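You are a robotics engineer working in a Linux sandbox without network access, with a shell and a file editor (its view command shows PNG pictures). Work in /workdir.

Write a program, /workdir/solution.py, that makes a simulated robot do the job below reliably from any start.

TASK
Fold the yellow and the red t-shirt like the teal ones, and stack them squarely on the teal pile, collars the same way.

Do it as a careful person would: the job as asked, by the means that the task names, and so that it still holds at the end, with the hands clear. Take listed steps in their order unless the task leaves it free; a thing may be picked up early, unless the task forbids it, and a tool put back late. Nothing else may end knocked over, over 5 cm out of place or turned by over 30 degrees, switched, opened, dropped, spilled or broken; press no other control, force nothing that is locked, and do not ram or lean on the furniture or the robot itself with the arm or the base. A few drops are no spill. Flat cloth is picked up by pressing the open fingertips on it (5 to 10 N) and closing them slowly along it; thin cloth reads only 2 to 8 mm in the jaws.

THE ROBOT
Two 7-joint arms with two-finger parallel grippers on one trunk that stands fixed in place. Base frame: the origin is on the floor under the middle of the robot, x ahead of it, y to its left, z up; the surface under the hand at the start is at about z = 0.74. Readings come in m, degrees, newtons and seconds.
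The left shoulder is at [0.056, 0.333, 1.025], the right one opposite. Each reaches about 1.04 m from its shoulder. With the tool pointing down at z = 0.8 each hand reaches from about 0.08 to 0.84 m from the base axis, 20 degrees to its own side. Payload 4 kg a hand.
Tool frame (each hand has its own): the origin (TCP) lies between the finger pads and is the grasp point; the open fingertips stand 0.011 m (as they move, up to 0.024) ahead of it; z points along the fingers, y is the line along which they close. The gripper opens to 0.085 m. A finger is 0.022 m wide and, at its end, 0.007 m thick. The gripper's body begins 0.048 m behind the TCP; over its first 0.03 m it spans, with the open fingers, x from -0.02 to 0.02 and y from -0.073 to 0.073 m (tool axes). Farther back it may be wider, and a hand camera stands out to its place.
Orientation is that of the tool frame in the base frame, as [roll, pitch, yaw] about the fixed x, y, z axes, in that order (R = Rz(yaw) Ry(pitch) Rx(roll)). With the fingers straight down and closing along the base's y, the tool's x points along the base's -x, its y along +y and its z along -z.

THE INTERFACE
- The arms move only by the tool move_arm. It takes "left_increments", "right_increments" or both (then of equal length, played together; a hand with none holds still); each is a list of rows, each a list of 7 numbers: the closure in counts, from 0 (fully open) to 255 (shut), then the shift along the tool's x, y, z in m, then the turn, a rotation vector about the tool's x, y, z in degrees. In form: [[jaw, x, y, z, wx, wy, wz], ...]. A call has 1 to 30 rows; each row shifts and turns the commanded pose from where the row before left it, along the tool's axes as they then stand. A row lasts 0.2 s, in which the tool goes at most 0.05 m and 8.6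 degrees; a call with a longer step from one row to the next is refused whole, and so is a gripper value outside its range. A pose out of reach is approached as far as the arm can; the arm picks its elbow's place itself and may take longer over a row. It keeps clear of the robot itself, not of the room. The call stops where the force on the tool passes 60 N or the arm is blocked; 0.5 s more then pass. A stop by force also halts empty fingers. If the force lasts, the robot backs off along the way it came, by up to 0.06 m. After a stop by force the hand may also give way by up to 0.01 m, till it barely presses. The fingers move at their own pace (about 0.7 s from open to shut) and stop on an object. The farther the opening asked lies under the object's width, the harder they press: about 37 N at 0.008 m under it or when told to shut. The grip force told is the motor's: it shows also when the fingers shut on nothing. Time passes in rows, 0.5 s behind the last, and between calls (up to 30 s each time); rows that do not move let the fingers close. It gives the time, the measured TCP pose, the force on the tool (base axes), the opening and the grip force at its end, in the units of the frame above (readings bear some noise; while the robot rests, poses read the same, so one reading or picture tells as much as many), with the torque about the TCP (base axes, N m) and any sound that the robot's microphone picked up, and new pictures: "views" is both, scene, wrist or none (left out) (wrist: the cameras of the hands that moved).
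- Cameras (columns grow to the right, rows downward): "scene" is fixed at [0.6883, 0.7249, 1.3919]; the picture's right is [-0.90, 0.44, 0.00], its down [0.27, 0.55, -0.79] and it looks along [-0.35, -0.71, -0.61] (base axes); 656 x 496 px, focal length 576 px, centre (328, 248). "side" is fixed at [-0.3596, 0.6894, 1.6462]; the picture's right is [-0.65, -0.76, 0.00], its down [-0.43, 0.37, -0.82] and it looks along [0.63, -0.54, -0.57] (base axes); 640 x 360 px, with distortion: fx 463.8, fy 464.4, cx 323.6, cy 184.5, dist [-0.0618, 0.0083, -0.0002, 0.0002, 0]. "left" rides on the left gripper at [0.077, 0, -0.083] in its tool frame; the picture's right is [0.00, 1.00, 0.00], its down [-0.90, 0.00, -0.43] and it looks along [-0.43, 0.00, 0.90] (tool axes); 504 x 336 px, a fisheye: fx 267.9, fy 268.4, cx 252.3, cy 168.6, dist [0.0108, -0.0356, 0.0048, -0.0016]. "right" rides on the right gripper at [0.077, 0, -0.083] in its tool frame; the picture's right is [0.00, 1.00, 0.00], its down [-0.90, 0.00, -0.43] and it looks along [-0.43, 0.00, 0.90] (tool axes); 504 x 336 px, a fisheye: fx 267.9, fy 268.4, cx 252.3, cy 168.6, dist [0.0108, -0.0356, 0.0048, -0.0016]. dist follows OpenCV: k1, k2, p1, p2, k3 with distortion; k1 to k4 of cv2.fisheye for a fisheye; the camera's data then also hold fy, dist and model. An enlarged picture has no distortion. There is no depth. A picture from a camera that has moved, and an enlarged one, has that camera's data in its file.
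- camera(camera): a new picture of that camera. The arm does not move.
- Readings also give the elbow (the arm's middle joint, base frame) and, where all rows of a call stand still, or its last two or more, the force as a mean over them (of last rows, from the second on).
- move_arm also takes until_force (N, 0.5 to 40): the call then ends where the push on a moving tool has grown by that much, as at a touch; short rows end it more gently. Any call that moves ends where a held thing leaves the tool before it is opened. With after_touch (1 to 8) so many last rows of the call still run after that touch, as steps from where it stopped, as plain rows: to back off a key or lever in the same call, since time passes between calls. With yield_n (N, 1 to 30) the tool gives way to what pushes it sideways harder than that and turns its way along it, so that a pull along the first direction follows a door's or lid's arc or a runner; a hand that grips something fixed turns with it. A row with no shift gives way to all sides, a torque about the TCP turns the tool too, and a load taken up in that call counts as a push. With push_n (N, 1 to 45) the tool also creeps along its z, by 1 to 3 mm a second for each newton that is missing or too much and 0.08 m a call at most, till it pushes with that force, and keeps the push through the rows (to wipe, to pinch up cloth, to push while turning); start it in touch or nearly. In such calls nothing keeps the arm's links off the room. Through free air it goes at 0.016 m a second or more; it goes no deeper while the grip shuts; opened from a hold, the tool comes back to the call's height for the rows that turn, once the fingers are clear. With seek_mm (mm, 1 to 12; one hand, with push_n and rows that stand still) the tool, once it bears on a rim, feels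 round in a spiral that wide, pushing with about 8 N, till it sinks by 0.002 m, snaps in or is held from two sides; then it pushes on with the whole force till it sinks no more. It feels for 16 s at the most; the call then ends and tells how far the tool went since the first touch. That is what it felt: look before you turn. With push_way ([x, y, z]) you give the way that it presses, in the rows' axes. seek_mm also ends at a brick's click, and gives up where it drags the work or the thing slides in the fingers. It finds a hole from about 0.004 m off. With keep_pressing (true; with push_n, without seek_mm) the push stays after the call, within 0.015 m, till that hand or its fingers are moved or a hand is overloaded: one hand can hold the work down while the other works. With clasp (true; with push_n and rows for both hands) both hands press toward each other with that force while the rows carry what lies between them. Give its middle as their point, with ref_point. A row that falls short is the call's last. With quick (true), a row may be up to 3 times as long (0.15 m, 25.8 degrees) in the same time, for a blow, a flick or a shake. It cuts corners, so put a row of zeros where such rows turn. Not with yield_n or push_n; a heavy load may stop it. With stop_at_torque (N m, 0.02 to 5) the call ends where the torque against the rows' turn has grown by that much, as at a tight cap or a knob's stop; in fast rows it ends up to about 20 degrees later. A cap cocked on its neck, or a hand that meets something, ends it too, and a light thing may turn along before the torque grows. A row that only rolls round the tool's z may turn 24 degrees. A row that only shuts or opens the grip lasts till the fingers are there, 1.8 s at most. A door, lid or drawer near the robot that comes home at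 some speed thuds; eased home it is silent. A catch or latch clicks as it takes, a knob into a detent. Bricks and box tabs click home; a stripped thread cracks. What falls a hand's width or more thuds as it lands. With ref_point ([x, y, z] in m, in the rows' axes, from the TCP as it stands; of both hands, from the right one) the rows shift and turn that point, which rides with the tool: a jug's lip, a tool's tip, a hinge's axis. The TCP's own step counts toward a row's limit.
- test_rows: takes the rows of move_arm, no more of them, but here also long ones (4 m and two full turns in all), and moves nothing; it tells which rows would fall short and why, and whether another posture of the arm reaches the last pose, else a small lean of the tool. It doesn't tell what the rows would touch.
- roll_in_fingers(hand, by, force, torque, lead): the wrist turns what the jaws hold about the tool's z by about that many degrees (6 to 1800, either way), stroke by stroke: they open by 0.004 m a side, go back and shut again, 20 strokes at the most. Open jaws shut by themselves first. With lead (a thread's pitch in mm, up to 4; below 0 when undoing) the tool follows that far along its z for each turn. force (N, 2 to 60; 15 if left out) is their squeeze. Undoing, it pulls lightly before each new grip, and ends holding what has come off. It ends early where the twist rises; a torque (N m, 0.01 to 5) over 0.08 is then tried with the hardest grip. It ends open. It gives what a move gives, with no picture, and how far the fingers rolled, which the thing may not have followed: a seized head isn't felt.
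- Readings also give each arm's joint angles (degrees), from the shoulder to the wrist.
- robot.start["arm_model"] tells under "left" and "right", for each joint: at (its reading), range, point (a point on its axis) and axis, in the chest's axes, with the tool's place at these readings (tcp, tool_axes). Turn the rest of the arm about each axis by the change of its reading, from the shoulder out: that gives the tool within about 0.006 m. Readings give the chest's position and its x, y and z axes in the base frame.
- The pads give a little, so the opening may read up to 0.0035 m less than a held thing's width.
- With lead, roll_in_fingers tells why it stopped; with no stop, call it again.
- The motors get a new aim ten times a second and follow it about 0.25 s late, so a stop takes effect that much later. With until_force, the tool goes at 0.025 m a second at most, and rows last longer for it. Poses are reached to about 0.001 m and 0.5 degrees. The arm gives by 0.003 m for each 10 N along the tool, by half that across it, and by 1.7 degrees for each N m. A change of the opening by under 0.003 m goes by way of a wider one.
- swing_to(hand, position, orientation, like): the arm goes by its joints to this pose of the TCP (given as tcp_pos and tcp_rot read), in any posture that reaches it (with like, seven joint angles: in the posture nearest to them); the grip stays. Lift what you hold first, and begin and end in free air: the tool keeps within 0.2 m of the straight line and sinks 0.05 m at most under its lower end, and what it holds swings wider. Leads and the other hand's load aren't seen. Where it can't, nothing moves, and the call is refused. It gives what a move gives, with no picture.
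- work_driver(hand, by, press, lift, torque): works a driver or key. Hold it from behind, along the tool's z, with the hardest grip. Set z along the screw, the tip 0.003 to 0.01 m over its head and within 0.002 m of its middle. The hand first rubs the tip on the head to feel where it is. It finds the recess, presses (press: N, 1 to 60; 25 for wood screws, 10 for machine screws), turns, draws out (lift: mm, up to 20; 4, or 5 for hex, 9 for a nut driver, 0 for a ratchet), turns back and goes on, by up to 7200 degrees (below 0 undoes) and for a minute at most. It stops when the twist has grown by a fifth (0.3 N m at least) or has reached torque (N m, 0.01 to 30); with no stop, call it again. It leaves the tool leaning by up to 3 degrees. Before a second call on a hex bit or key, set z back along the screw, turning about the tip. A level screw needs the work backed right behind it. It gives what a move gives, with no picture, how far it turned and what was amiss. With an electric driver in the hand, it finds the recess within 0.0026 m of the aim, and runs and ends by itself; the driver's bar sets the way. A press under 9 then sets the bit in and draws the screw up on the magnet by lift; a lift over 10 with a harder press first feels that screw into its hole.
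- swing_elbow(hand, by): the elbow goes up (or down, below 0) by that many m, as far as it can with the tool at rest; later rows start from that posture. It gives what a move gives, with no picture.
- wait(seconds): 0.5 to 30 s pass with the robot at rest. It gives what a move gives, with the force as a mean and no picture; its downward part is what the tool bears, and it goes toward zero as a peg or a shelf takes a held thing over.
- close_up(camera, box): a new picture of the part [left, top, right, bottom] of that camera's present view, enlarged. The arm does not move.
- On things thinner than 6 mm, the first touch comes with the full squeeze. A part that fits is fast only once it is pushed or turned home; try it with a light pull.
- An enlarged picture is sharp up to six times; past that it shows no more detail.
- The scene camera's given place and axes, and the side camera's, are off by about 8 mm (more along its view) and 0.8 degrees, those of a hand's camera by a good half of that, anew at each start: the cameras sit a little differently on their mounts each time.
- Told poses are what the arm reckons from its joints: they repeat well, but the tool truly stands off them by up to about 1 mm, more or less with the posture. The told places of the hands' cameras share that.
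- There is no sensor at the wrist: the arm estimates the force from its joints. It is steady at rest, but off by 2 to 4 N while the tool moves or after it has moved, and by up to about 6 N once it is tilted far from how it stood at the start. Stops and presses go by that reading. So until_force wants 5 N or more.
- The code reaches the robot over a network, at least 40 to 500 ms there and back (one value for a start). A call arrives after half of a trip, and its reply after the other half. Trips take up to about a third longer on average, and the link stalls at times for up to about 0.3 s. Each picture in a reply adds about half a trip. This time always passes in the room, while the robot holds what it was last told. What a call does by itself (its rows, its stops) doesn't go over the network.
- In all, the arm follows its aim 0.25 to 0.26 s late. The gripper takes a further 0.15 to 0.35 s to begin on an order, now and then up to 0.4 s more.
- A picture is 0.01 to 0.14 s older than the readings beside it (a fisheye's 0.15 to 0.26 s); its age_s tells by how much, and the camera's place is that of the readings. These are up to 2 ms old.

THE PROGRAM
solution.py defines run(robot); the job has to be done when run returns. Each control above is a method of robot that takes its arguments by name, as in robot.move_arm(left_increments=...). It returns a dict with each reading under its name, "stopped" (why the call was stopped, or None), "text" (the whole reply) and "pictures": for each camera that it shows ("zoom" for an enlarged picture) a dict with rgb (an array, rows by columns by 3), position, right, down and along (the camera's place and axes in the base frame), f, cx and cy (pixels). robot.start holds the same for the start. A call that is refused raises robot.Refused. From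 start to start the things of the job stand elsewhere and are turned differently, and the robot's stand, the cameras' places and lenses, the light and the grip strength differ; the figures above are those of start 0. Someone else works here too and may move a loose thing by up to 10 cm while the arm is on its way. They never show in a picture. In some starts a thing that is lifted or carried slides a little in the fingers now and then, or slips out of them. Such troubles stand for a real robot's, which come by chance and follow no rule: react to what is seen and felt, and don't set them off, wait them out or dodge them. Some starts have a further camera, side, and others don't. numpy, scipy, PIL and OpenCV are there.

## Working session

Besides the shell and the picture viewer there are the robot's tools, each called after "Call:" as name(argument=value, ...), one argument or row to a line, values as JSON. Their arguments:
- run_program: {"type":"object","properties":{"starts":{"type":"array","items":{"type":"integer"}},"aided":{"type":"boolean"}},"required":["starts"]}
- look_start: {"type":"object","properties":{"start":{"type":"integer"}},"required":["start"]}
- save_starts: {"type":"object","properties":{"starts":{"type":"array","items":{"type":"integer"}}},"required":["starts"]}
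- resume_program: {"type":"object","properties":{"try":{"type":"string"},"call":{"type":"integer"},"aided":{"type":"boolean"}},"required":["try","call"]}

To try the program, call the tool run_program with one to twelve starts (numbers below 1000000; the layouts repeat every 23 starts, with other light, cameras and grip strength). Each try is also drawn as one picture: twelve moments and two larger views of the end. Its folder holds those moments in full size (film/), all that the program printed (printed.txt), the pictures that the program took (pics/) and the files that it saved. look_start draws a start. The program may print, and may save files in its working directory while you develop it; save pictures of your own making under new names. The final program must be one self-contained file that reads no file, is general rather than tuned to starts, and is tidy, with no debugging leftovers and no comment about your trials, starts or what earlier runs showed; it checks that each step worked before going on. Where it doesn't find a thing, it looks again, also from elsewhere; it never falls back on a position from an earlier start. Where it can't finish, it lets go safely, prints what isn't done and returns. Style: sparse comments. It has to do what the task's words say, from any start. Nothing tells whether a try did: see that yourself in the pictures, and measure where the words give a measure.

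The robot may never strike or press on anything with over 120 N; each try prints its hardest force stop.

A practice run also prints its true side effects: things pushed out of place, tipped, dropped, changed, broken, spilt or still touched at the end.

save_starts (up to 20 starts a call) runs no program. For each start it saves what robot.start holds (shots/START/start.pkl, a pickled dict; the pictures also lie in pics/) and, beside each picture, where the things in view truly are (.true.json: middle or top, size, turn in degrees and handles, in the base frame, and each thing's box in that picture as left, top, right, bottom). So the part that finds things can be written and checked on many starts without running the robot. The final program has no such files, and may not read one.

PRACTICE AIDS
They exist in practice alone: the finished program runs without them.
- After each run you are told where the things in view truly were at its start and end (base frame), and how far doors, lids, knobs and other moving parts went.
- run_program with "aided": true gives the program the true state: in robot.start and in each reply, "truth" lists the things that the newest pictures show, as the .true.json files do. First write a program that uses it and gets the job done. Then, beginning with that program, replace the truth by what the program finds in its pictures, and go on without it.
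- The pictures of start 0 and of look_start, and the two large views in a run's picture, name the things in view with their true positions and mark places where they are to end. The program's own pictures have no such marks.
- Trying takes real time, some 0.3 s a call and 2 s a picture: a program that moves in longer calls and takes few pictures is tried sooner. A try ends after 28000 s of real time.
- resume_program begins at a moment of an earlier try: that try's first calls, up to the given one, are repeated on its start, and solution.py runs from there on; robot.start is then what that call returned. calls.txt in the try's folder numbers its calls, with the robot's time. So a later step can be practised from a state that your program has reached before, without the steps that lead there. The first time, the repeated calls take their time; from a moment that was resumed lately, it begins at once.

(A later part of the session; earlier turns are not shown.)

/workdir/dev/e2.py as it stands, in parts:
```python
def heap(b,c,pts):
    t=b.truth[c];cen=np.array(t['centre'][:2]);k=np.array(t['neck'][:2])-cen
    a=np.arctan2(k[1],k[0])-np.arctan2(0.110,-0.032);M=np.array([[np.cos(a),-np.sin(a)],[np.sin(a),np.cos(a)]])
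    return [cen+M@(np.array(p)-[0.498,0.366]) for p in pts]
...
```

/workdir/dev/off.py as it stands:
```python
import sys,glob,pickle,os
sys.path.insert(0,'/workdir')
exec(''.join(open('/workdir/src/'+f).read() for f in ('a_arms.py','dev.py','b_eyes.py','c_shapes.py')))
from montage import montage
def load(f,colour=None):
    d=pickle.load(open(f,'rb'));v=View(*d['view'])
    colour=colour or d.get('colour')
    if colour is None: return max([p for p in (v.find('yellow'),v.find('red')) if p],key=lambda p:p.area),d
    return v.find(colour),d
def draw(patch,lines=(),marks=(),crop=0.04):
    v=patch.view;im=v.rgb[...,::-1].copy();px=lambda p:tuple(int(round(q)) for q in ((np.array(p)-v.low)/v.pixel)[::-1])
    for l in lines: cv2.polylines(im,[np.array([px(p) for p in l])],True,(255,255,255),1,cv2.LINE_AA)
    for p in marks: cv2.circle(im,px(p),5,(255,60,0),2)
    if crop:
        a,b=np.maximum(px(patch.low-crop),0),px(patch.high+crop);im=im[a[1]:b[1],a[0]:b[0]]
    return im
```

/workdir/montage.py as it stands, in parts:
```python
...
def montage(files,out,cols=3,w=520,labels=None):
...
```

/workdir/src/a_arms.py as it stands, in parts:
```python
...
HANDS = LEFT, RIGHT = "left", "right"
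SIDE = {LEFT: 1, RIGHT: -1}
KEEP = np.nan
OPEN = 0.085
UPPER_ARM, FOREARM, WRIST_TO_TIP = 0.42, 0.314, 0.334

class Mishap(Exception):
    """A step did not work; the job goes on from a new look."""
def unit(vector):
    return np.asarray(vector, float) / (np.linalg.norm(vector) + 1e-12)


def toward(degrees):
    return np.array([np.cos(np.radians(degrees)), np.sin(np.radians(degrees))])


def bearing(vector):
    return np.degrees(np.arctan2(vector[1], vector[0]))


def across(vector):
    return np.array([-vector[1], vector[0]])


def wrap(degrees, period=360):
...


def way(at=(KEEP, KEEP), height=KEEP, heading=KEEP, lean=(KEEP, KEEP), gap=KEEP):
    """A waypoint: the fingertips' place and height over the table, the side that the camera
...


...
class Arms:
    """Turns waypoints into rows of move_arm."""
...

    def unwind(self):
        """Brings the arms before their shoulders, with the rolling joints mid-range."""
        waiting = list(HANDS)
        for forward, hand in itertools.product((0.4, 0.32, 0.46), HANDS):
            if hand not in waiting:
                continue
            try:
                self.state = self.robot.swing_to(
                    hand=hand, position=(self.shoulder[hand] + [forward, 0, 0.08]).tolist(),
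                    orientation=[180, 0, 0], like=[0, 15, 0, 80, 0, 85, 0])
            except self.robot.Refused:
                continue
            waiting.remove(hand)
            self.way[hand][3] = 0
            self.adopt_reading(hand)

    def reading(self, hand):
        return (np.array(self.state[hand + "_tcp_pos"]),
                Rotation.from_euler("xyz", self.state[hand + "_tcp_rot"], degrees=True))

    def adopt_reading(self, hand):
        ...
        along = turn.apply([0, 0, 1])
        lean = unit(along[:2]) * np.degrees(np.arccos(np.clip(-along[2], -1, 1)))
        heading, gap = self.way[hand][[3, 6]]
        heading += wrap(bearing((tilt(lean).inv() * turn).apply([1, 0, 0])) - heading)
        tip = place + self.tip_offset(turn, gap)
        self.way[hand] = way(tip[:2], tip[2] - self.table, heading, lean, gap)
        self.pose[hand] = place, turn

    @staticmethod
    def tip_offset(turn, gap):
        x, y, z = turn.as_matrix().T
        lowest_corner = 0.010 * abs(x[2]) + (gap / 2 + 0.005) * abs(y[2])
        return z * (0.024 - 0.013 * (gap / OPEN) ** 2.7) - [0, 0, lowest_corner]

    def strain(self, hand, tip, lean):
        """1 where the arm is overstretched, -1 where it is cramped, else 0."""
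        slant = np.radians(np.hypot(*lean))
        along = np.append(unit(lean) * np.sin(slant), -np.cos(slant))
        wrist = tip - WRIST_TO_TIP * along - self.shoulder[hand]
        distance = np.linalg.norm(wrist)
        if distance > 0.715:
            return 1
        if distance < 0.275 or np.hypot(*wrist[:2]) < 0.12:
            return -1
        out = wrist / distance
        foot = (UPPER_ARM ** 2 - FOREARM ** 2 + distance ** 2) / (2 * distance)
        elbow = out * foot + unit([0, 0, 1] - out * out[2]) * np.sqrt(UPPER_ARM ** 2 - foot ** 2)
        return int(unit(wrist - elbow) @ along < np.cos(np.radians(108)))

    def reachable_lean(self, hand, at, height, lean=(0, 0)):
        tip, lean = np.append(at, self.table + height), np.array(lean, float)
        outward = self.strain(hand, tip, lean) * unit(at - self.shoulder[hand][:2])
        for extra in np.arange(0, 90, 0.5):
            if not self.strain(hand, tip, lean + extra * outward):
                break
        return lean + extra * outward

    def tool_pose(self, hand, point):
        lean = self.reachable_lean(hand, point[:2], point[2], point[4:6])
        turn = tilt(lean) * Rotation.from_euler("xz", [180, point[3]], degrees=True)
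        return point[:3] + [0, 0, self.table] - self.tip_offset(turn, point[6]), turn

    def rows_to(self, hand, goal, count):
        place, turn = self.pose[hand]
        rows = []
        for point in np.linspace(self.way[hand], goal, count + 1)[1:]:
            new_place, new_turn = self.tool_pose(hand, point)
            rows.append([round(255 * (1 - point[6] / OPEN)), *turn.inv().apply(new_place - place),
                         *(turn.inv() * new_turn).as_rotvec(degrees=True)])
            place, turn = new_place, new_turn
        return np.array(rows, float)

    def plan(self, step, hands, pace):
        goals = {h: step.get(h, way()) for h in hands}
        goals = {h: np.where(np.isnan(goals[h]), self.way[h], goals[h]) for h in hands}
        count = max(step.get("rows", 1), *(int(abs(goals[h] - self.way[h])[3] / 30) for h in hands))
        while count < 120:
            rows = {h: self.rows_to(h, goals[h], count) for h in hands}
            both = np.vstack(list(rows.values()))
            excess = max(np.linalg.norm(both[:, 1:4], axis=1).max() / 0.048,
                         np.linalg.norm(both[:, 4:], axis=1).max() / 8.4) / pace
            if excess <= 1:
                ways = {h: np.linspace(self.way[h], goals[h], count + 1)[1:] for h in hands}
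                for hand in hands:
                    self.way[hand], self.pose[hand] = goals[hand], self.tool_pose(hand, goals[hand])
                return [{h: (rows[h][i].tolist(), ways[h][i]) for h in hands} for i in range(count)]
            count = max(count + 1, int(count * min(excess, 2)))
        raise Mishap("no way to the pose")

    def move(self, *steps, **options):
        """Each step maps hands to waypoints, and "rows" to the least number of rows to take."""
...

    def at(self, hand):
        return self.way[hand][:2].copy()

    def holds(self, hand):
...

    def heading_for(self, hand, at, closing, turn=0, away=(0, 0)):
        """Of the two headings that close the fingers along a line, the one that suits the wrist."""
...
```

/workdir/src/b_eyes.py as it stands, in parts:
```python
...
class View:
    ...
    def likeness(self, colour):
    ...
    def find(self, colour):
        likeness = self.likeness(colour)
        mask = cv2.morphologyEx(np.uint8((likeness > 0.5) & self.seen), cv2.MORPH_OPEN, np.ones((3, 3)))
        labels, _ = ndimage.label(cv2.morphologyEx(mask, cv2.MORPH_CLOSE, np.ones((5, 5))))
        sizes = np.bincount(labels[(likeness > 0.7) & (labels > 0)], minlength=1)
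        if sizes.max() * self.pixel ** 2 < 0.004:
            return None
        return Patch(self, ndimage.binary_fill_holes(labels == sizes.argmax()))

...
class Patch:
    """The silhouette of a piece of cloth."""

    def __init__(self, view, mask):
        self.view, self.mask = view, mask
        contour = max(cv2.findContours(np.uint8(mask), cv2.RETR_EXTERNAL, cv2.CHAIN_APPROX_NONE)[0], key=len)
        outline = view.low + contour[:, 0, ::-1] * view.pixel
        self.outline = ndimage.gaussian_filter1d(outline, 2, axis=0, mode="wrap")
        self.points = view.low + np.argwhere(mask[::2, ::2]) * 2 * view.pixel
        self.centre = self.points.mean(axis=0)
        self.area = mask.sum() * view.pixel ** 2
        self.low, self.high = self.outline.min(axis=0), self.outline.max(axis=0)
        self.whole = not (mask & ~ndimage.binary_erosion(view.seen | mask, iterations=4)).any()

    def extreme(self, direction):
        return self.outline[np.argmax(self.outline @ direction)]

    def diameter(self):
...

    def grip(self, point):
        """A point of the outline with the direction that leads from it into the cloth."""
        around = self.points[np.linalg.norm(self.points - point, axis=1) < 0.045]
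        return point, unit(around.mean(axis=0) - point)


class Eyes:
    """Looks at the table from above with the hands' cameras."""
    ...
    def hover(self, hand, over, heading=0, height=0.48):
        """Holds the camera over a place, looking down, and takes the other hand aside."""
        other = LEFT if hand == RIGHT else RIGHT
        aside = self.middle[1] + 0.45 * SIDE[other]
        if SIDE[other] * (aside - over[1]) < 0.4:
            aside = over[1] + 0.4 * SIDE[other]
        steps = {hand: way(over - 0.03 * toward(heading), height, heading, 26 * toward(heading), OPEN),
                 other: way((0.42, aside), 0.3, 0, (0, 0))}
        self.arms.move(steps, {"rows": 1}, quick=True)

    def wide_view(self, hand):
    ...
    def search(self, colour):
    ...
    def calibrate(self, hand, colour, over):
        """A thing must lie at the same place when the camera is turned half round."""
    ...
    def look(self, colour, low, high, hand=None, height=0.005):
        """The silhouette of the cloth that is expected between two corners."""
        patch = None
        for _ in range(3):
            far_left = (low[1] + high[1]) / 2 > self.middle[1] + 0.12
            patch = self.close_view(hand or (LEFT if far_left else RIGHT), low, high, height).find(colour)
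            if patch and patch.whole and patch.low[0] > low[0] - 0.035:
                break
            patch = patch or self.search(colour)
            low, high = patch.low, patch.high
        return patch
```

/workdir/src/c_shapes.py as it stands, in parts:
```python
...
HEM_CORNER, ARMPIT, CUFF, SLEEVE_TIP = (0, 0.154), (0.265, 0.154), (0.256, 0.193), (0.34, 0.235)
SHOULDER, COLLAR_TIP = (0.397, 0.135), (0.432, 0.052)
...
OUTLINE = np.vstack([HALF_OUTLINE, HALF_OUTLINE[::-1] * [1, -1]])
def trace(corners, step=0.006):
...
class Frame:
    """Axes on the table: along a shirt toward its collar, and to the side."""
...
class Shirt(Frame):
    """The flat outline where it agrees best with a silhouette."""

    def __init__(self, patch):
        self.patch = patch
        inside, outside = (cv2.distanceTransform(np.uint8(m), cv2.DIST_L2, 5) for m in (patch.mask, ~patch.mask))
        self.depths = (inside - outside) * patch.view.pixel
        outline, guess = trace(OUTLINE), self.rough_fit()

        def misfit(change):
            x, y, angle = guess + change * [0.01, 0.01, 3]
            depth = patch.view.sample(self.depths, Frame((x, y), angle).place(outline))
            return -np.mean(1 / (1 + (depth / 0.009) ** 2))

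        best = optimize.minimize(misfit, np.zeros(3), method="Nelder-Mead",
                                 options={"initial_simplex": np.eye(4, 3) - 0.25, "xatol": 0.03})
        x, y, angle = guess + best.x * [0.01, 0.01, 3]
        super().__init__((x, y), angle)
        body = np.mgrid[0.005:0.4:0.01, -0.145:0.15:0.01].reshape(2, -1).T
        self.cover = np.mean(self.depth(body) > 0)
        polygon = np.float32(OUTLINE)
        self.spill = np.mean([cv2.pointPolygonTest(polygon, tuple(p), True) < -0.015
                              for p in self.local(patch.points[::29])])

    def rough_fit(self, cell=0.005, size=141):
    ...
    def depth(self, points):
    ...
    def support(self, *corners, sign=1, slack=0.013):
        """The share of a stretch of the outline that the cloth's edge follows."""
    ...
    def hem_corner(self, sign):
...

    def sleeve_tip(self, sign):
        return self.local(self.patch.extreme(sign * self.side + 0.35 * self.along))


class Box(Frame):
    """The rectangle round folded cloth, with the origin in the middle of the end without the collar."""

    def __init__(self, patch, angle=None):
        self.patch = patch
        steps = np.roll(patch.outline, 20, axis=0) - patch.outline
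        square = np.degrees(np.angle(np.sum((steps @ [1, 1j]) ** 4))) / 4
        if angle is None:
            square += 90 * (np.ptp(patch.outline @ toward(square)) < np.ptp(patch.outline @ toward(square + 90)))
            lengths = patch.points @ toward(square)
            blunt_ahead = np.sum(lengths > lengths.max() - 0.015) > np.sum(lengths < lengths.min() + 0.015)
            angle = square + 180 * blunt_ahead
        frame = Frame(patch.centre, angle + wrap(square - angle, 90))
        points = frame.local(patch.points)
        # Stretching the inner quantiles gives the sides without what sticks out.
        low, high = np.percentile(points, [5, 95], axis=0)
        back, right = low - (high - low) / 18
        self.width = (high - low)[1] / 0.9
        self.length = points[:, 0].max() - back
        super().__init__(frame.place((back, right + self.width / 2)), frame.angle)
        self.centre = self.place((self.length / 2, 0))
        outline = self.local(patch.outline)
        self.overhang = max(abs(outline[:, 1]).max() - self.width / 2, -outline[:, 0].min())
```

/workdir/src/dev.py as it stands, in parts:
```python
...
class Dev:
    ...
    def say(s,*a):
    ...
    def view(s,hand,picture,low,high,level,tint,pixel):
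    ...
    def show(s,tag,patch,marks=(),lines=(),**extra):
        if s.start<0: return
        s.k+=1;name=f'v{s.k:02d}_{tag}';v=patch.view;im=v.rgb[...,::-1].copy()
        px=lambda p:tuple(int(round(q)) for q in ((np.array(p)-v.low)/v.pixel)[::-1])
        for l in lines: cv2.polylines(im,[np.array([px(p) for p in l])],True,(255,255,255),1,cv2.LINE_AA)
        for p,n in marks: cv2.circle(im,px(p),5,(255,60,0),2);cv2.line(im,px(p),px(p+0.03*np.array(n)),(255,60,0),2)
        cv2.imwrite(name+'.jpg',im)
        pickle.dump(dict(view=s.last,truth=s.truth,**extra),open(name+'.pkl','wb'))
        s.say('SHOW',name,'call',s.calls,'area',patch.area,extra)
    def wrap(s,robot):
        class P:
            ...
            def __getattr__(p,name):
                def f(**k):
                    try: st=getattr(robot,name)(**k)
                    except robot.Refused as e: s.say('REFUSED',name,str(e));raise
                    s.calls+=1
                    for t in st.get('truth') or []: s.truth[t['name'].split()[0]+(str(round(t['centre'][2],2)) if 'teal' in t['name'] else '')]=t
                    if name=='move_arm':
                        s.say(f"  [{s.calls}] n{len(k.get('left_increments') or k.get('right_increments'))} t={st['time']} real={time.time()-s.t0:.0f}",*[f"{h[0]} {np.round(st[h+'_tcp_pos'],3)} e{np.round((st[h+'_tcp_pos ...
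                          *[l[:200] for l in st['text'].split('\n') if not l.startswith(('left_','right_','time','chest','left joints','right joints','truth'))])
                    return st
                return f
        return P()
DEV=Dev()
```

View /workdir/tmp/m.png

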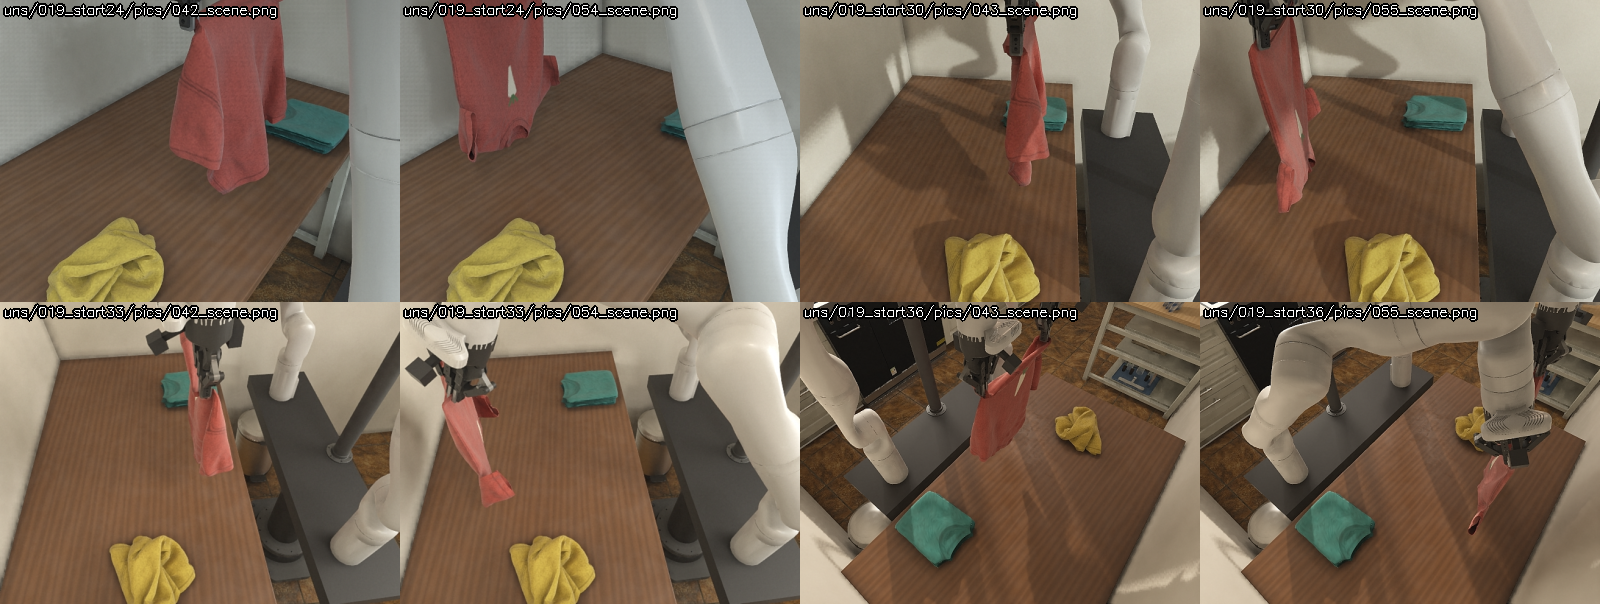

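```bash
cd /workdir
python3 - <<'EOF'
s=open('src/a_arms.py').read()
a=s.index('    def unwind(self):');b=s.index('    def reading(self, hand):')
s=s[:a]+s[b:]
a=s.index('    def strain(self');b=s.index('    def reachable_lean')
s=s[:a]+'''    @staticmethod
    def elbow(hand, wrist):
        """The elbow's place from the shoulder: up, and a little away from the other arm."""
        distance, out = min(np.linalg.norm(wrist), 0.73), unit(wrist)
        foot = (UPPER_ARM ** 2 - FOREARM ** 2 + distance ** 2) / (2 * distance)
        up = unit([0, 0, 1] - out * out[2])
        return out * foot + np.sqrt(UPPER_ARM ** 2 - foot ** 2) * (toward(15 * SIDE[hand]) @ [up, np.cross(up, out)])

    def posture(self, hand, place, turn):
        """The joint angles and the elbow's place for a pose of the tool."""
        x, _, z = turn.as_matrix().T
        wrist = place - WRIST_TO_TCP * z - self.shoulder[hand]
        elbow = self.elbow(hand, wrist)
        frame, angles = Rotation.identity(), []
        for link, neutral in ((elbow, bearing(wrist)), (wrist - elbow, 0), (z, 0)):
            local = frame.inv().apply(unit(link))
            roll, bend = bearing(local), np.degrees(np.arccos(local[2]))
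            if abs(wrap(roll - neutral)) > 90:
                roll, bend = wrap(roll + 180), -bend
            frame = frame * Rotation.from_euler("ZY", [roll, bend], degrees=True)
            angles += [roll, bend]
        angles.append(bearing(frame.inv().apply(-x)))
        side = SIDE[hand]
        return np.multiply(angles, [-side, 1, side, 1, side, 1, side]), self.shoulder[hand] + elbow

    def strain(self, hand, tip, lean):
        """1 where the arm is overstretched, -1 where it is cramped, else 0."""
        slant = np.radians(np.hypot(*lean))
        along = np.append(unit(lean) * np.sin(slant), -np.cos(slant))
        wrist = tip - (WRIST_TO_TCP + TCP_TO_TIP) * along - self.shoulder[hand]
        if np.linalg.norm(wrist) > 0.715:
            return 1
        if np.linalg.norm(wrist) < 0.275 or np.hypot(*wrist[:2]) < 0.12:
            return -1
        return int(unit(wrist - self.elbow(hand, wrist)) @ along < np.cos(np.radians(108)))

'''+s[b:]
s=s.replace("UPPER_ARM, FOREARM, WRIST_TO_TIP = 0.42, 0.314, 0.334","UPPER_ARM, FOREARM, WRIST_TO_TCP, TCP_TO_TIP = 0.42, 0.314, 0.31, 0.024")
s=s.replace("z * (0.024 - 0.013","z * (TCP_TO_TIP - 0.013")
s=s.replace('''        goals = {h: step.get(h, way()) for h in hands}
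        goals = {h: np.where(np.isnan(goals[h]), self.way[h], goals[h]) for h in hands}
''','''        goals = {h: self.completed(h, step.get(h, way())) for h in hands}
''')
s=s.replace('''    def plan(self''','''    def completed(self, hand, point):
        return np.where(np.isnan(point), self.way[hand], point)

    def plan(self''')
s=s.replace('''    def at(self, hand):''','''    def swing(self, goals):
        """Goes to waypoints by the joints, which also sets the elbows."""
        waiting = dict(goals)
        for hand in 2 * list(goals):
            if hand not in waiting:
                continue
            goal = np.append(goals[hand][:6], self.way[hand][6])
            place, turn = self.tool_pose(hand, goal)
            try:
                self.state = self.robot.swing_to(
                    hand=hand, position=place.tolist(), orientation=turn.as_euler("xyz", degrees=True).tolist(),
                    like=self.posture(hand, place, turn)[0].tolist())
            except self.robot.Refused:
                continue
            self.way[hand] = goal
            self.adopt_reading(hand)
            if not self.state["stopped"]:
                self.way[hand] = goal
                del waiting[hand]
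        return not waiting

    def travel(self, goals, elbow_slack=0.08):
        """Takes empty hands through free air."""
        goals = {h: self.completed(h, goal) for h, goal in goals.items()}
        try:
            self.move(goals, {"rows": 1}, quick=True)
        except Mishap:
            if not self.swing(goals):
                raise
            self.move(goals)
        self.swing({h: goal for h, goal in goals.items()
                    if np.linalg.norm(self.posture(h, *self.pose[h])[1] - self.state[h + "_elbow"]) > elbow_slack
                    or np.abs(self.state[h + "_joint angles"][:5:2]).max() > 130})

    def at(self, hand):''')
open('src/a_arms.py','w').write(s)
s=open('src/b_eyes.py').read()
s=s.replace('''        other = LEFT if hand == RIGHT else RIGHT
        aside = self.middle[1] + 0.45 * SIDE[other]
        if SIDE[other] * (aside - over[1]) < 0.4:
            aside = over[1] + 0.4 * SIDE[other]
        steps = {hand: way(over - 0.03 * toward(heading), height, heading, 26 * toward(heading), OPEN),
                 other: way((0.42, aside), 0.3, 0, (0, 0))}
        self.arms.move(steps, {"rows": 1}, quick=True)
''','''        goal = way(over - 0.03 * toward(heading), height, heading, 26 * toward(heading), OPEN)
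        self.arms.travel({hand: goal}, elbow_slack=0.2)
''').replace("looking down, and takes the other hand aside.","looking down.")
s=s.replace('''        return Patch(self, ndimage.binary_fill_holes(labels == sizes.argmax()))''','''        return Patch(self, colour, ndimage.binary_fill_holes(labels == sizes.argmax()))''')
s=s.replace('''    def __init__(self, view, mask):
        self.view, self.mask = view, mask
''','''    def __init__(self, view, colour, mask):
        self.view, self.colour, self.mask = view, colour, mask
''')
s=s.replace('''    def extreme(self, direction):''','''    def shows_print(self):
        brightness = self.view.rgb.max(axis=2)
        foreign = self.mask & (self.view.likeness(self.colour) < 0.2) & (brightness < 250)
        foreign &= brightness > 0.6 * np.median(brightness[self.mask])
        return ndimage.binary_opening(foreign, iterations=3).sum() * self.view.pixel ** 2 > 0.0004

    def extreme(self, direction):''')
s=s.replace('''    def grip(self, point):''','''    def far_corners(self, first, second):
        """The two points that make the largest quadrilateral with two given ones."""
        out = unit(across(second - first))
        out *= np.sign(out @ (self.centre - first))
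        corners = [self.extreme(out + unit(first - second)), self.extreme(out + unit(second - first))]
        for _, (i, start) in itertools.product(range(4), enumerate((first, second))):
            normal = across(corners[1 - i] - start)
            corners[i] = self.extreme(normal * np.sign(normal @ (2 * start - first - second)))
        return corners

    def grip(self, point):''')
s=s.replace("if patch and patch.whole and patch.low[0] > low[0] - 0.035:","if patch and patch.whole and patch.low[0] > low[0] - 0.05:")
open('src/b_eyes.py','w').write(s)
s=open('src/a_arms.py').read()
s=s.replace('''        """Takes empty hands through free air."""
''','''        """Takes empty hands through free air; a hand without a goal stands aside."""
        for hand, other in (HANDS, HANDS[::-1]):
            if hand not in goals:
                aside = SIDE[hand] * max(0.4, SIDE[hand] * goals[other][1] + 0.4)
                goals = {**goals, hand: way((0.47, aside), 0.28, 0, (0, 0))}
''')
open('src/a_arms.py','w').write(s)
s=open('src/c_shapes.py').read()
s=s.replace('''    """The flat outline where it agrees best with a silhouette."""

    def __init__(self, patch):''','''    """The flat outline where it agrees best with a silhouette; sides that are folded in are left out."""

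    def __init__(self, patch, expected=None, folded=()):''')
s=s.replace('''        outline, guess = trace(OUTLINE), self.rough_fit()
''','''        guess = np.append(expected.origin, expected.angle) if expected else self.rough_fit()
        outline = trace(OUTLINE)
        for sign in folded:
            outline = outline[sign * outline[:, 1] < 0.07]
''')
s=s.replace('''    def sleeve_tip(self, sign):
        return self.local(self.patch.extreme(sign * self.side + 0.35 * self.along))
''','''    def sleeve_tip(self, sign):
        outline = self.local(self.patch.outline)
        return outline[np.argmax(outline @ [0.3, sign])]

    def shoulder(self, sign):
        lengths = np.arange(0.3, 0.42, 0.002)
        covered = self.depth(np.c_[lengths, np.full_like(lengths, sign * SHOULDER[1])]) > 0
        return np.array([lengths[covered].max(initial=0.3), sign * SHOULDER[1]])

    def edge(self, sign, lengths):
        """How far the cloth reaches to one side, at these distances from the hem."""
        outline = self.local(self.patch.outline)
        return np.array([(sign * outline[abs(outline[:, 0] - u) < 0.008, 1]).max(initial=0) for u in lengths])

    def side_support(self, sign):
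        return np.array([self.support(*ends, sign=sign) for ends in
                         ((SHOULDER, COLLAR_TIP), ((0, 0), HEM_CORNER), (HEM_CORNER, (0.22, HEM_CORNER[1])))])

    def side_is_open(self, sign):
        return (self.cover > 0.85 and self.spill < 0.04 and self.support(SHOULDER, COLLAR_TIP, sign=sign, slack=0.02) > 0.8
                and np.linalg.norm(self.hem_corner(sign) * [1, sign] - HEM_CORNER) < 0.035)

    def is_flat(self):
        return self.cover > 0.97 and self.spill < 0.01 and all(
            self.side_support(sign).min() > 0.6 and sign * self.sleeve_tip(sign)[1] > 0.2 for sign in (1, -1))
''')
open('src/c_shapes.py','w').write(s)
s=open('src/dev.py').read()
s=s.replace("pickle.dump(dict(view=s.last,truth=s.truth,**extra)","pickle.dump(dict(view=s.last,truth=s.truth,colour=patch.colour,**extra)")
s=s.replace("s.say('SHOW',name,'call',s.calls,'area',patch.area,extra)","s.say('SHOW',name,patch.colour,'call',s.calls,*[x for kv in extra.items() for x in kv],'top',s.truth.get(patch.colour,{}).get('top_z'))")
s=s.replace("        cv2.imwrite(name+'.jpg',im)","        r=np.ptp(patch.outline,axis=0).max()/2+0.04;c=(patch.low+patch.high)/2;a,b=np.array(px(c-r))+200,np.array(px(c+r))+200\n        cv2.imwrite(name+'.jpg',np.pad(im,((200,200),(200,200),(0,0)))[max(a[1],0):b[1],max(a[0],0):b[0]])")
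s=s.replace("                    return st\n","                    if name=='swing_to': s.say(f\"  [{s.calls}] swing t={st['time']}\",k['hand'],np.round(k['like']),np.round(st[k['hand']+'_joint angles']),st['stopped'])\n                    return st\n")
open('src/dev.py','w').write(s)
EOF
cat > src/d_job.py <<'EOF'
class Job:
    def __init__(self, robot):
        self.arms = Arms(robot)
        DEV.arms = self.arms  # DEV
        self.eyes = Eyes(robot, self.arms)
        self.near = self.centre = self.pile = None
        self.pile_height = 0.04
        self.stacked = []

    def survey(self):
        """Finds the pile and a free place to work at, and feels the heights of both."""
        arms, eyes = self.arms, self.eyes
        for forward in (0.47, 0.38):
            if arms.swing({h: way((forward, 0.33 * SIDE[h]), 0.33, 0, (0, 0)) for h in HANDS}):
                break
        teal = eyes.search("teal")
        heaps = [eyes.search(colour) for colour in COLOURS]
        outer = max(heaps, key=lambda heap: heap.high[1])
        eyes.calibrate(LEFT, outer.colour, outer.centre)
        eyes.calibrate(RIGHT, "teal", teal.centre)
        self.find_pile(teal)
        self.near = self.pile.patch.low[0] - 0.01
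        self.centre = eyes.middle = np.array(
            [self.near + 0.22, max(min(0, outer.high[1] - 0.27), self.pile.patch.high[1] + 0.3)])
        arms.table += self.feel((self.near + 0.15, self.pile.patch.high[1] + 0.18))
        self.pile_height = self.feel(self.pile.centre)
        DEV.say("survey", arms.table, self.pile_height, self.centre)  # DEV

    def find_pile(self, last_seen):
        patch = self.eyes.look("teal", last_seen.low, last_seen.high, height=self.pile_height - 0.015)
        self.pile = Box(patch, self.pile and self.pile.angle)
        DEV.show("pile", patch, centre=self.pile.centre, size=np.array([self.pile.length, self.pile.width]))  # DEV

    def feel(self, spot):
        self.arms.travel({RIGHT: way(spot, 0.15, 0, (0, 0), 0)}, elbow_slack=0.15)
        self.arms.move({RIGHT: way(height=0.09)})
        self.arms.move({RIGHT: way(height=-0.04), "rows": 26}, until_force=7)
        height = self.arms.way[RIGHT][2]
        self.arms.move({RIGHT: way(height=0.15)})
        return height

    def look(self, colour, around=None):
        if around is None:
            return self.eyes.look(colour, (self.near, self.centre[1]), self.centre)
        return self.eyes.look(colour, around - 0.11, around + 0.11, height=0.012)

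    def stance(self, grips, turn):
        middle = np.mean([edge for edge, _ in grips.values()], axis=0)
        stance = {}
        for hand, (edge, inward) in grips.items():
            distance = 2 * np.linalg.norm(edge - middle)
            away = unit(edge - middle) * (distance < 0.3)
            stance[hand] = (self.arms.heading_for(hand, edge, inward, turn, away),
                            -away * np.interp(distance, (0.14, 0.22), (10, 0)))
        return stance

    def pinch(self, grips, stance, bite=0.03, gap=0.048, floor=0):
        """One finger presses on the cloth while the other sweeps its edge against it."""
        self.arms.travel({h: way(edge + inward * (bite - gap / 2), 0.13, *stance[h], gap)
                          for h, (edge, inward) in grips.items()})
        shut = {h: way(edge + inward * (bite - 0.002), gap=0) for h, (edge, inward) in grips.items()}
        self.arms.move(*({h: way(height=floor + height) for h in grips} for height in (0.025, 0, 0)),
                       {**shut, "rows": 6}, {"rows": 2})
        self.check_hold(grips)

    def check_hold(self, hands):
        if not all(map(self.arms.holds, hands)):
            raise Mishap("the cloth is not in the fingers")

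    def let_go(self):
        """Lays down what still hangs from a hand, drawing it out from side to side."""
        arms = self.arms
        for hand in HANDS:
            if not arms.holds(hand) or arms.way[hand][2] < 0.17:
                arms.move({hand: way(gap=0.04), "rows": 3}, {hand: way(height=max(arms.way[hand][2], 0.2))})
        carrying = [h for h in HANDS if arms.way[h][6] == 0]
        if len(carrying) == 2:
            shift = self.centre - (arms.at(LEFT) + arms.at(RIGHT)) / 2
            arms.move({h: way(arms.at(h) + shift, 0.4) for h in HANDS}, {h: way(height=0.15) for h in HANDS},
                      {h: way(gap=0.04) for h in HANDS})
        elif carrying:
            hand, other = HANDS if LEFT in carrying else HANDS[::-1]
            sideways = np.array([0, SIDE[hand]])
            arms.move({hand: way(height=0.5), other: way((0.42, self.centre[1] + 0.5 * SIDE[other]), 0.3, 0, (0, 0))},
                      {hand: way(self.centre - 0.22 * sideways, lean=(0, 0))},
                      {hand: way(self.centre + 0.25 * sideways, 0.01)}, {hand: way(gap=0.04)}, {hand: way(height=0.15)})

    def shove(self, start, goal, turn, floor=0):
        """Slides and turns cloth under the open fingertips."""
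        arms = self.arms
        hand = min(HANDS, key=lambda h: max(np.linalg.norm(p - arms.shoulder[h][:2]) for p in (start, goal)))
        heading = bearing(start - arms.shoulder[hand][:2]) - turn / 3
        arms.travel({hand: way(start, floor + 0.14, heading, (0, 0), OPEN)}, elbow_slack=0.15)
        arms.move({hand: way(height=floor + 0.045)})
        arms.move({hand: way(height=floor - 0.002), "rows": 10}, until_force=7)
        aside = [{hand: way((start[0], goal[1]))}] if abs(goal[1] - start[1]) > 0.2 else []
        arms.move(*aside, {hand: way(goal, heading=heading + turn), "rows": 3}, {"rows": 1},
                  {hand: way(height=floor + 0.13)})

    @staticmethod
    def share_out(grips):
        """Gives the grip that is farther left or ahead to the left hand."""
        return dict(zip(HANDS, sorted(grips, key=lambda grip: -grip[0] @ toward(75))))

    def lay(self, patch, grips, flip=False, sleeve_leads=False):
        """Lifts the cloth by two points, pulls it taut and draws it out over the table."""
        arms, grips = self.arms, self.share_out(grips)
        DEV.show("side" if sleeve_leads else "lay", patch, grips.values(), flip=flip)  # DEV
        between = grips[LEFT][0] - grips[RIGHT][0]
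        outward = ((patch.centre - grips[LEFT][0]) @ across(between) > 0) != flip
        line = toward(90 if sleeve_leads or outward else 102)
        travel = across(line) * (-1 if outward else 1)
        if sleeve_leads:
            end = self.centre + [0.035, 0] + 0.125 * travel
            # Stepping back on the way down lets the hanging sleeve land pointing outward.
            path = (0.4, 0.41), (0.04, 0.125), (0.075, 0.07), (0.125, 0.014), (0, 0.008)
        else:
            end = self.centre + ([0.26, 0] if outward else [-0.14, -0.06])
            path = (0.47, 0.45), (0.035, 0.04), (0, 0.008)
        turn = wrap(bearing(line) - bearing(between))
        stance = self.stance(grips, turn)
        self.pinch(grips, stance, 0.03 if sleeve_leads else 0.035)

        def both(span, back, height, gap=KEEP):
            return {h: way(end - back * travel + SIDE[h] * span / 2 * line, height, stance[h][0] + turn,
                           -SIDE[h] * line * np.linalg.norm(stance[h][1]), gap) for h in HANDS}

        def measured_span():
            return np.linalg.norm(arms.at(LEFT) - arms.at(RIGHT))

        arms.move({h: way(height=0.09) for h in HANDS}, both(measured_span() - 0.015, 0.34, 0.46))
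        arms.move(both(0.58, 0.34, 0.46), until_force=5)
        self.check_hold(HANDS)
        span = measured_span() - 0.008
        DEV.say("span", span)  # DEV
        arms.move(*(both(span, *point) for point in path))
        arms.move({**both(span, 0, 0.008, 0.045), "rows": 2}, {"rows": 1}, both(span, -0.01, 0.11))
        return arms.at(LEFT), arms.at(RIGHT)

    def lay_by_side(self, shirt, sign):
        inward = -sign * shirt.side
        hem = shirt.hem_corner(sign)[0] + 0.016
        edges = (hem, sign * shirt.edge(sign, [hem])[0]), shirt.shoulder(sign) + [-0.016, sign * 0.022]
        return self.lay(shirt.patch, [(shirt.place(edge), inward) for edge in edges],
                        shirt.patch.shows_print(), sleeve_leads=True)

    def open_further(self, shirt, held):
        patch = shirt.patch
        sides = [sign for sign in (1, -1) if shirt.side_is_open(sign)]
        ends = patch.diameter()
        askew = wrap(90 - bearing(ends[0] - ends[1]), 180)
        if np.linalg.norm(patch.centre - self.centre) > (0.2 if held or sides else 0.1):
            return self.shove(patch.centre, self.centre, askew)
        if sides:
            return self.lay_by_side(shirt, max(sides, key=lambda sign: shirt.side_support(sign).sum()
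                                               + 20 * sign * shirt.sleeve_tip(sign)[1] * abs(shirt.side[0]) + sign * shirt.side[1]))
        if held:
            corners = patch.far_corners(*held)
            if np.linalg.norm(held[0] - held[1]) > 0.43:
                # Held by opposite corners, the cloth lies doubled; two neighbouring ones open it.
                corners = max(zip(held, corners), key=lambda pair: abs((pair[1] - pair[0])[0]))
            if np.linalg.norm(corners[0] - corners[1]) > 0.15:
                return self.lay(patch, map(patch.grip, corners))
        if abs(askew) > 50:
            return self.shove(patch.centre, self.centre, askew)
        return self.lay(patch, map(patch.grip, ends))

    def spread(self, colour):
        """Returns the shirt once it lies flat, face down and crosswise before the robot."""
        held = None
        for _ in range(7):
            shirt = Shirt(self.look(colour))
            DEV.say("fit", shirt.angle, shirt.cover, shirt.spill, *[x for g in (1, -1) for x in (shirt.side_support(g), shirt.sleeve_tip(g))])  # DEV
            in_place = abs(shirt.along[0]) < 0.35 and np.linalg.norm(shirt.patch.centre - self.centre) < 0.13
            if shirt.is_flat() and in_place and not shirt.patch.shows_print():
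                return shirt
            try:
                held = self.open_further(shirt, held)
            except Mishap as mishap:
                DEV.say("MISHAP", mishap)  # DEV
                if max(self.arms.way[h][2] for h in HANDS) > 0.17:
                    held = None
                self.let_go()
        raise Mishap("it does not come to lie flat")

    def fold(self, grips, reaches):
        """Carries edges over in an arc, each as far from where it lay as its reach says."""
        arms = self.arms
        self.pinch(grips, self.stance(grips, 0))
        arc, push, lift = [{}, {}, {}, {}], {}, {}
        for hand, (edge, inward) in grips.items():
            start, goal = arms.at(hand), edge + reaches[hand] * inward
            distance = np.linalg.norm(goal - start)
            for step, share, rise, lean in zip(arc, (0.16, 0.5, 0.83, 1), (0.26, 0.39, 0.26, 0), (0, 15, 30, 35)):
                step[hand] = way(start + share * (goal - start), 0.014 + rise * distance, lean=-lean * inward)
            push[hand], lift[hand] = way(goal + 0.03 * inward), way(goal + 0.04 * inward, 0.11)
        arms.move(*arc)
        self.check_hold(grips)
        arms.move({**{h: way(gap=0.028) for h in grips}, "rows": 2}, {"rows": 1}, push, lift)

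    def fold_side(self, shirt, sign, folded):
        half_width = self.pile.width / 2 + 0.003
        for attempt in range(4):
            hem = shirt.hem_corner(sign)[0].clip(-0.01, 0.01) + 0.017
            tip = shirt.sleeve_tip(sign) * [1, sign]
            parts = [(u, v, less) for u, v, less in ((hem, shirt.edge(sign, [hem])[0], 0.028), (*tip, 0.043))
                     if v > half_width + 0.025]
            edge = shirt.edge(sign, np.arange(0.02, 0.39, 0.02))
            grips = [(shirt.place((u, sign * v)), -sign * shirt.side, max(2 * (v - half_width) - less, 0.07))
                     for u, v, less in parts]
            DEV.show("fold", shirt.patch, [g[:2] for g in grips], [shirt.place(OUTLINE)], edge=edge[::3])  # DEV
            if not parts or attempt == 3:
                break
            grips = self.share_out(grips) if len(grips) == 2 else {LEFT if grips[0][0][1] > 0 else RIGHT: grips[0]}
            try:
                self.fold({h: grip[:2] for h, grip in grips.items()}, {h: grip[2] for h, grip in grips.items()})
            except Mishap as mishap:
                DEV.say("MISHAP", mishap)  # DEV
                self.let_go()
            shirt = Shirt(self.look(shirt.patch.colour), shirt, folded)
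        if abs(edge - half_width).max() > 0.025:
            raise Mishap("a side is folded askew")
        return shirt

    def draw_nearer(self, shirt, sign):
        """Drags the shirt by its folded side till the far sleeve is within easy reach."""
        spots = shirt.place([(0.07, sign * 0.07), (0.33, sign * 0.07)])
        distance = min(shirt.place(shirt.sleeve_tip(-sign))[0] - 0.71, spots[:, 0].min() - self.near - 0.04)
        if distance < 0.03:
            return shirt
        spots = dict(zip(HANDS, sorted(spots, key=lambda spot: -spot[1])))
        self.arms.travel({h: way(spots[h], 0.13, 0, (0, 0), OPEN) for h in HANDS})
        self.arms.move(*({h: way(height=height) for h in HANDS} for height in (0.03, 0.002, 0.002)),
                       {**{h: way(spots[h] - [distance, 0]) for h in HANDS}, "rows": 5}, {"rows": 1},
                       {h: way(height=0.11) for h in HANDS})
        return Shirt(self.look(shirt.patch.colour), Frame(shirt.origin - [distance, 0], shirt.angle), [sign])

    def fold_sides(self, shirt):
        near = -int(np.sign(shirt.side[0]))
        shirt = self.draw_nearer(self.fold_side(shirt, near, [near]), near)
        shirt = self.fold_side(shirt, -near, [1, -1])
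        return Box(shirt.patch, shirt.angle)

    def fold_in_half(self, box):
        for _ in range(3):
            if box.length < COLLAR_TIP[0] - 0.04:
                break
            hand = LEFT if box.centre[1] > 0 else RIGHT
            try:
                self.fold({hand: (box.origin, box.along)}, {hand: 2 * (box.length - self.pile.length) - 0.015})
            except Mishap as mishap:
                DEV.say("MISHAP", mishap)  # DEV
                self.let_go()
            box = Box(self.look(box.patch.colour, box.place((0.3, 0))), box.angle)
            DEV.show("packet", box.patch, size=np.array([box.length, box.width, box.overhang]))  # DEV
        if abs(box.length + 0.01 - self.pile.length) > 0.03 or box.overhang > 0.025:
            raise Mishap("the cross fold is askew")
        return box

    def carry(self, packet):
        """Lifts the packet by the corners of its cross fold and turns it over onto the pile."""
        arms, pile = self.arms, self.pile
        top = self.pile_height + 0.022 * len(self.stacked)
        path = [(pile.length + 0.02, 0.26), (pile.length + 0.02, 0.21), (pile.length - 0.01, 0.185),
                (0.14, 0.12), (0.075, 0.055), (0.05, 0.02)]
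        half = packet.width / 2 - 0.024
        turn = wrap(pile.angle + 180 - packet.angle)

        def both(length, height, gap=KEEP):
            return {h: way(pile.place((length, SIDE[h] * half)), top + height, pile.angle - 90, gap=gap) for h in HANDS}

        slant = next((a for a in range(40, 60, 2) if not any(
            arms.strain(LEFT, both(*point)[LEFT][:3] + [0, 0, arms.table], -a * pile.side) for point in path)), 60)
        grips = {h: (packet.place((0, -SIDE[h] * half)), packet.along) for h in HANDS}
        DEV.show("carry", packet.patch, grips.values(), size=np.array([packet.length, packet.width, packet.overhang]), slant=slant)  # DEV
        heading = pile.angle - 90 - turn
        self.pinch(grips, {LEFT: (heading, slant * packet.side), RIGHT: (heading, -20 * packet.side)}, 0.038, 0.055, 0.002)
        arms.move(*({h: way(arms.at(h) + on * packet.along, height) for h in HANDS}
                    for on, height in ((0.055, 0.135), (0.13, top + path[0][1]))), both(*path[0]), {"rows": 2})
        self.check_hold(HANDS)
        arms.move(*(both(*point) for point in path[1:]))
        arms.move({**both(0.035, 0.022, 0.035), "rows": 3}, both(0.01, 0.024), both(0.01, 0.09), both(0.1, 0.16))

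    def stack(self, packet):
        colour = packet.patch.colour
        goal = np.array([self.near + 0.15, self.centre[1] - 0.04])
        self.shove(packet.centre, goal, wrap(self.pile.angle + 180 - packet.angle))
        if not self.stacked:
            self.find_pile(self.pile.patch)
        self.carry(Box(self.look(colour, goal), self.pile.angle + 180))
        pile, floor = self.pile, self.pile_height + 0.008 * len(self.stacked)
        for attempt in range(3):
            box = Box(self.eyes.look(colour, pile.patch.low, pile.patch.high, height=self.pile_height + 0.02 * len(self.stacked) + 0.012), pile.angle)
            DEV.show("placed", box.patch, lines=[pile.place([(0, pile.width / 2), (0, -pile.width / 2), (pile.length, -pile.width / 2), (pile.length, pile.width / 2)])], size=np.array([box.length, box.width, box.overhang]), off=box.centre - pile.centre, turn=box.angle - pile.angle)  # DEV
            if attempt == 0:
                self.pat(box, floor)
            elif attempt == 1 and (np.linalg.norm(box.centre - pile.centre) > 0.01 or abs(box.angle - pile.angle) > 4):
                self.shove(box.centre, pile.centre, pile.angle - box.angle, floor)
            else:
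                break
        self.stacked.append(colour)

    def pat(self, box, floor):
        arms = self.arms
        arms.travel({RIGHT: way(box.place((0.02, 0)), floor + 0.12, box.angle, (0, 0), OPEN)}, elbow_slack=0.15)
        for aside in (0.028, -0.028):
            arms.move({RIGHT: way(box.place((0.018, aside)), floor + 0.06)}, {RIGHT: way(height=floor + 0.03)})
            arms.move({RIGHT: way(height=floor - 0.005), "rows": 7}, until_force=8)
            arms.move({RIGHT: way(height=floor + 0.07)})

    def do(self, colour):
        for _ in range(1):
            try:
                return self.stack(self.fold_in_half(self.fold_sides(self.spread(colour))))
            except Mishap as mishap:
                DEV.say("MISHAP", mishap)  # DEV
                self.let_go()
        raise Mishap(f"the {colour} t-shirt could not be folded")


def run(robot):
    robot = DEV.wrap(robot)  # DEV
    job = Job(robot)
    try:
        job.survey()
        for colour in COLOURS:
            job.do(colour)
    except Exception:
        DEV.say(traceback.format_exc())
EOF
sed -i 's/^KEEP = np.nan/COLOURS = "yellow", "red"\nKEEP = np.nan/' src/a_arms.py
echo 'cd /workdir; cat src/a_arms.py src/dev.py src/b_eyes.py src/c_shapes.py src/d_job.py $1 > solution.py; python3 -c "import ast;ast.parse(open(\"solution.py\").read())"' > build.sh; sh build.sh
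python3 - <<'EOF'
exec(open('/workdir/dev/off.py').read())
class R: pass
for i in (0,2,8,15):
    r=R();r.start=pickle.load(open(f'shots/{i}/start.pkl','rb'));a=Arms(r)
    for h in HANDS:
        a.elbow=lambda hand,w:np.array(r.start[h+'_elbow'])-a.shoulder[h]
        print(a.posture(h,*a.pose[h])[0].round(),r.start[h+'_joint angles'])
ims=[]
for f in sorted(glob.glob('runs/019*/v04*.pkl')):
    p,d=load(f);h=[p.extreme(toward(25)),p.extreme(toward(-30))];ims.append(draw(p,marks=p.far_corners(*h)));print(p.shows_print(),end=' ')
    s=Shirt(p);print(s.side_is_open(1),s.side_is_open(-1),s.is_flat(),end='; ')
for f in sorted(glob.glob('runs/019*/v05*.pkl')):
    p,d=load(f);s=Shirt(p);print(p.shows_print(),s.side_is_open(1),s.side_is_open(-1),s.is_flat(),s.shoulder(1))
montage(ims,'tmp/m.png',10,160)
EOF
```

```text
[-52.  31. -89.  89.  31.  90. 143.] [-49.9, 31.9, -86.1, 88.2, 31.9, 89.4, 144.1]
[ 23.  23. -18.  70.   7.  88. 139.] [23.4, 23.8, -17.0, 69.4, 6.8, 87.7, 140.7]
[  1.  13. -29.  89.   7.  80. 150.] [1.5, 13.8, -27.1, 88.5, 6.4, 79.2, 150.9]
[ -8.  31. -49.  76.  23.  83. 141.] [-7.4, 31.8, -47.1, 75.0, 22.9, 82.8, 141.9]
[  29.   27.   51.   86.  -21.   78. -157.] [29.5, 25.8, 52.2, 86.4, -20.6, 77.8, -155.7]
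[ 40.  18.  -6.  84.   2.  78. 134.] [39.7, 18.0, -5.4, 84.2, 1.7, 77.9, 134.9]
[ 47.  22.  -3.  73.   1.  85. 130.] [47.0, 22.1, -1.5, 72.5, 0.5, 85.3, 131.6]
[   6.   37.   48.   73.  -27.   82. -140.] [6.5, 36.2, 49.6, 73.3, -26.9, 82.2, -139.2]
False False False False; False False False False; False False False False; False False False False; False False False False; False False False False; False False False False; False False False False; False False False False; False False False False; False True False False [0.388 0.135]
False True True False [0.392 0.135]
False True True False [0.396 0.135]
False True True False [0.394 0.135]
False True False False [0.396 0.135]
False True True False [0.396 0.135]
False True False False [0.39  0.135]
```

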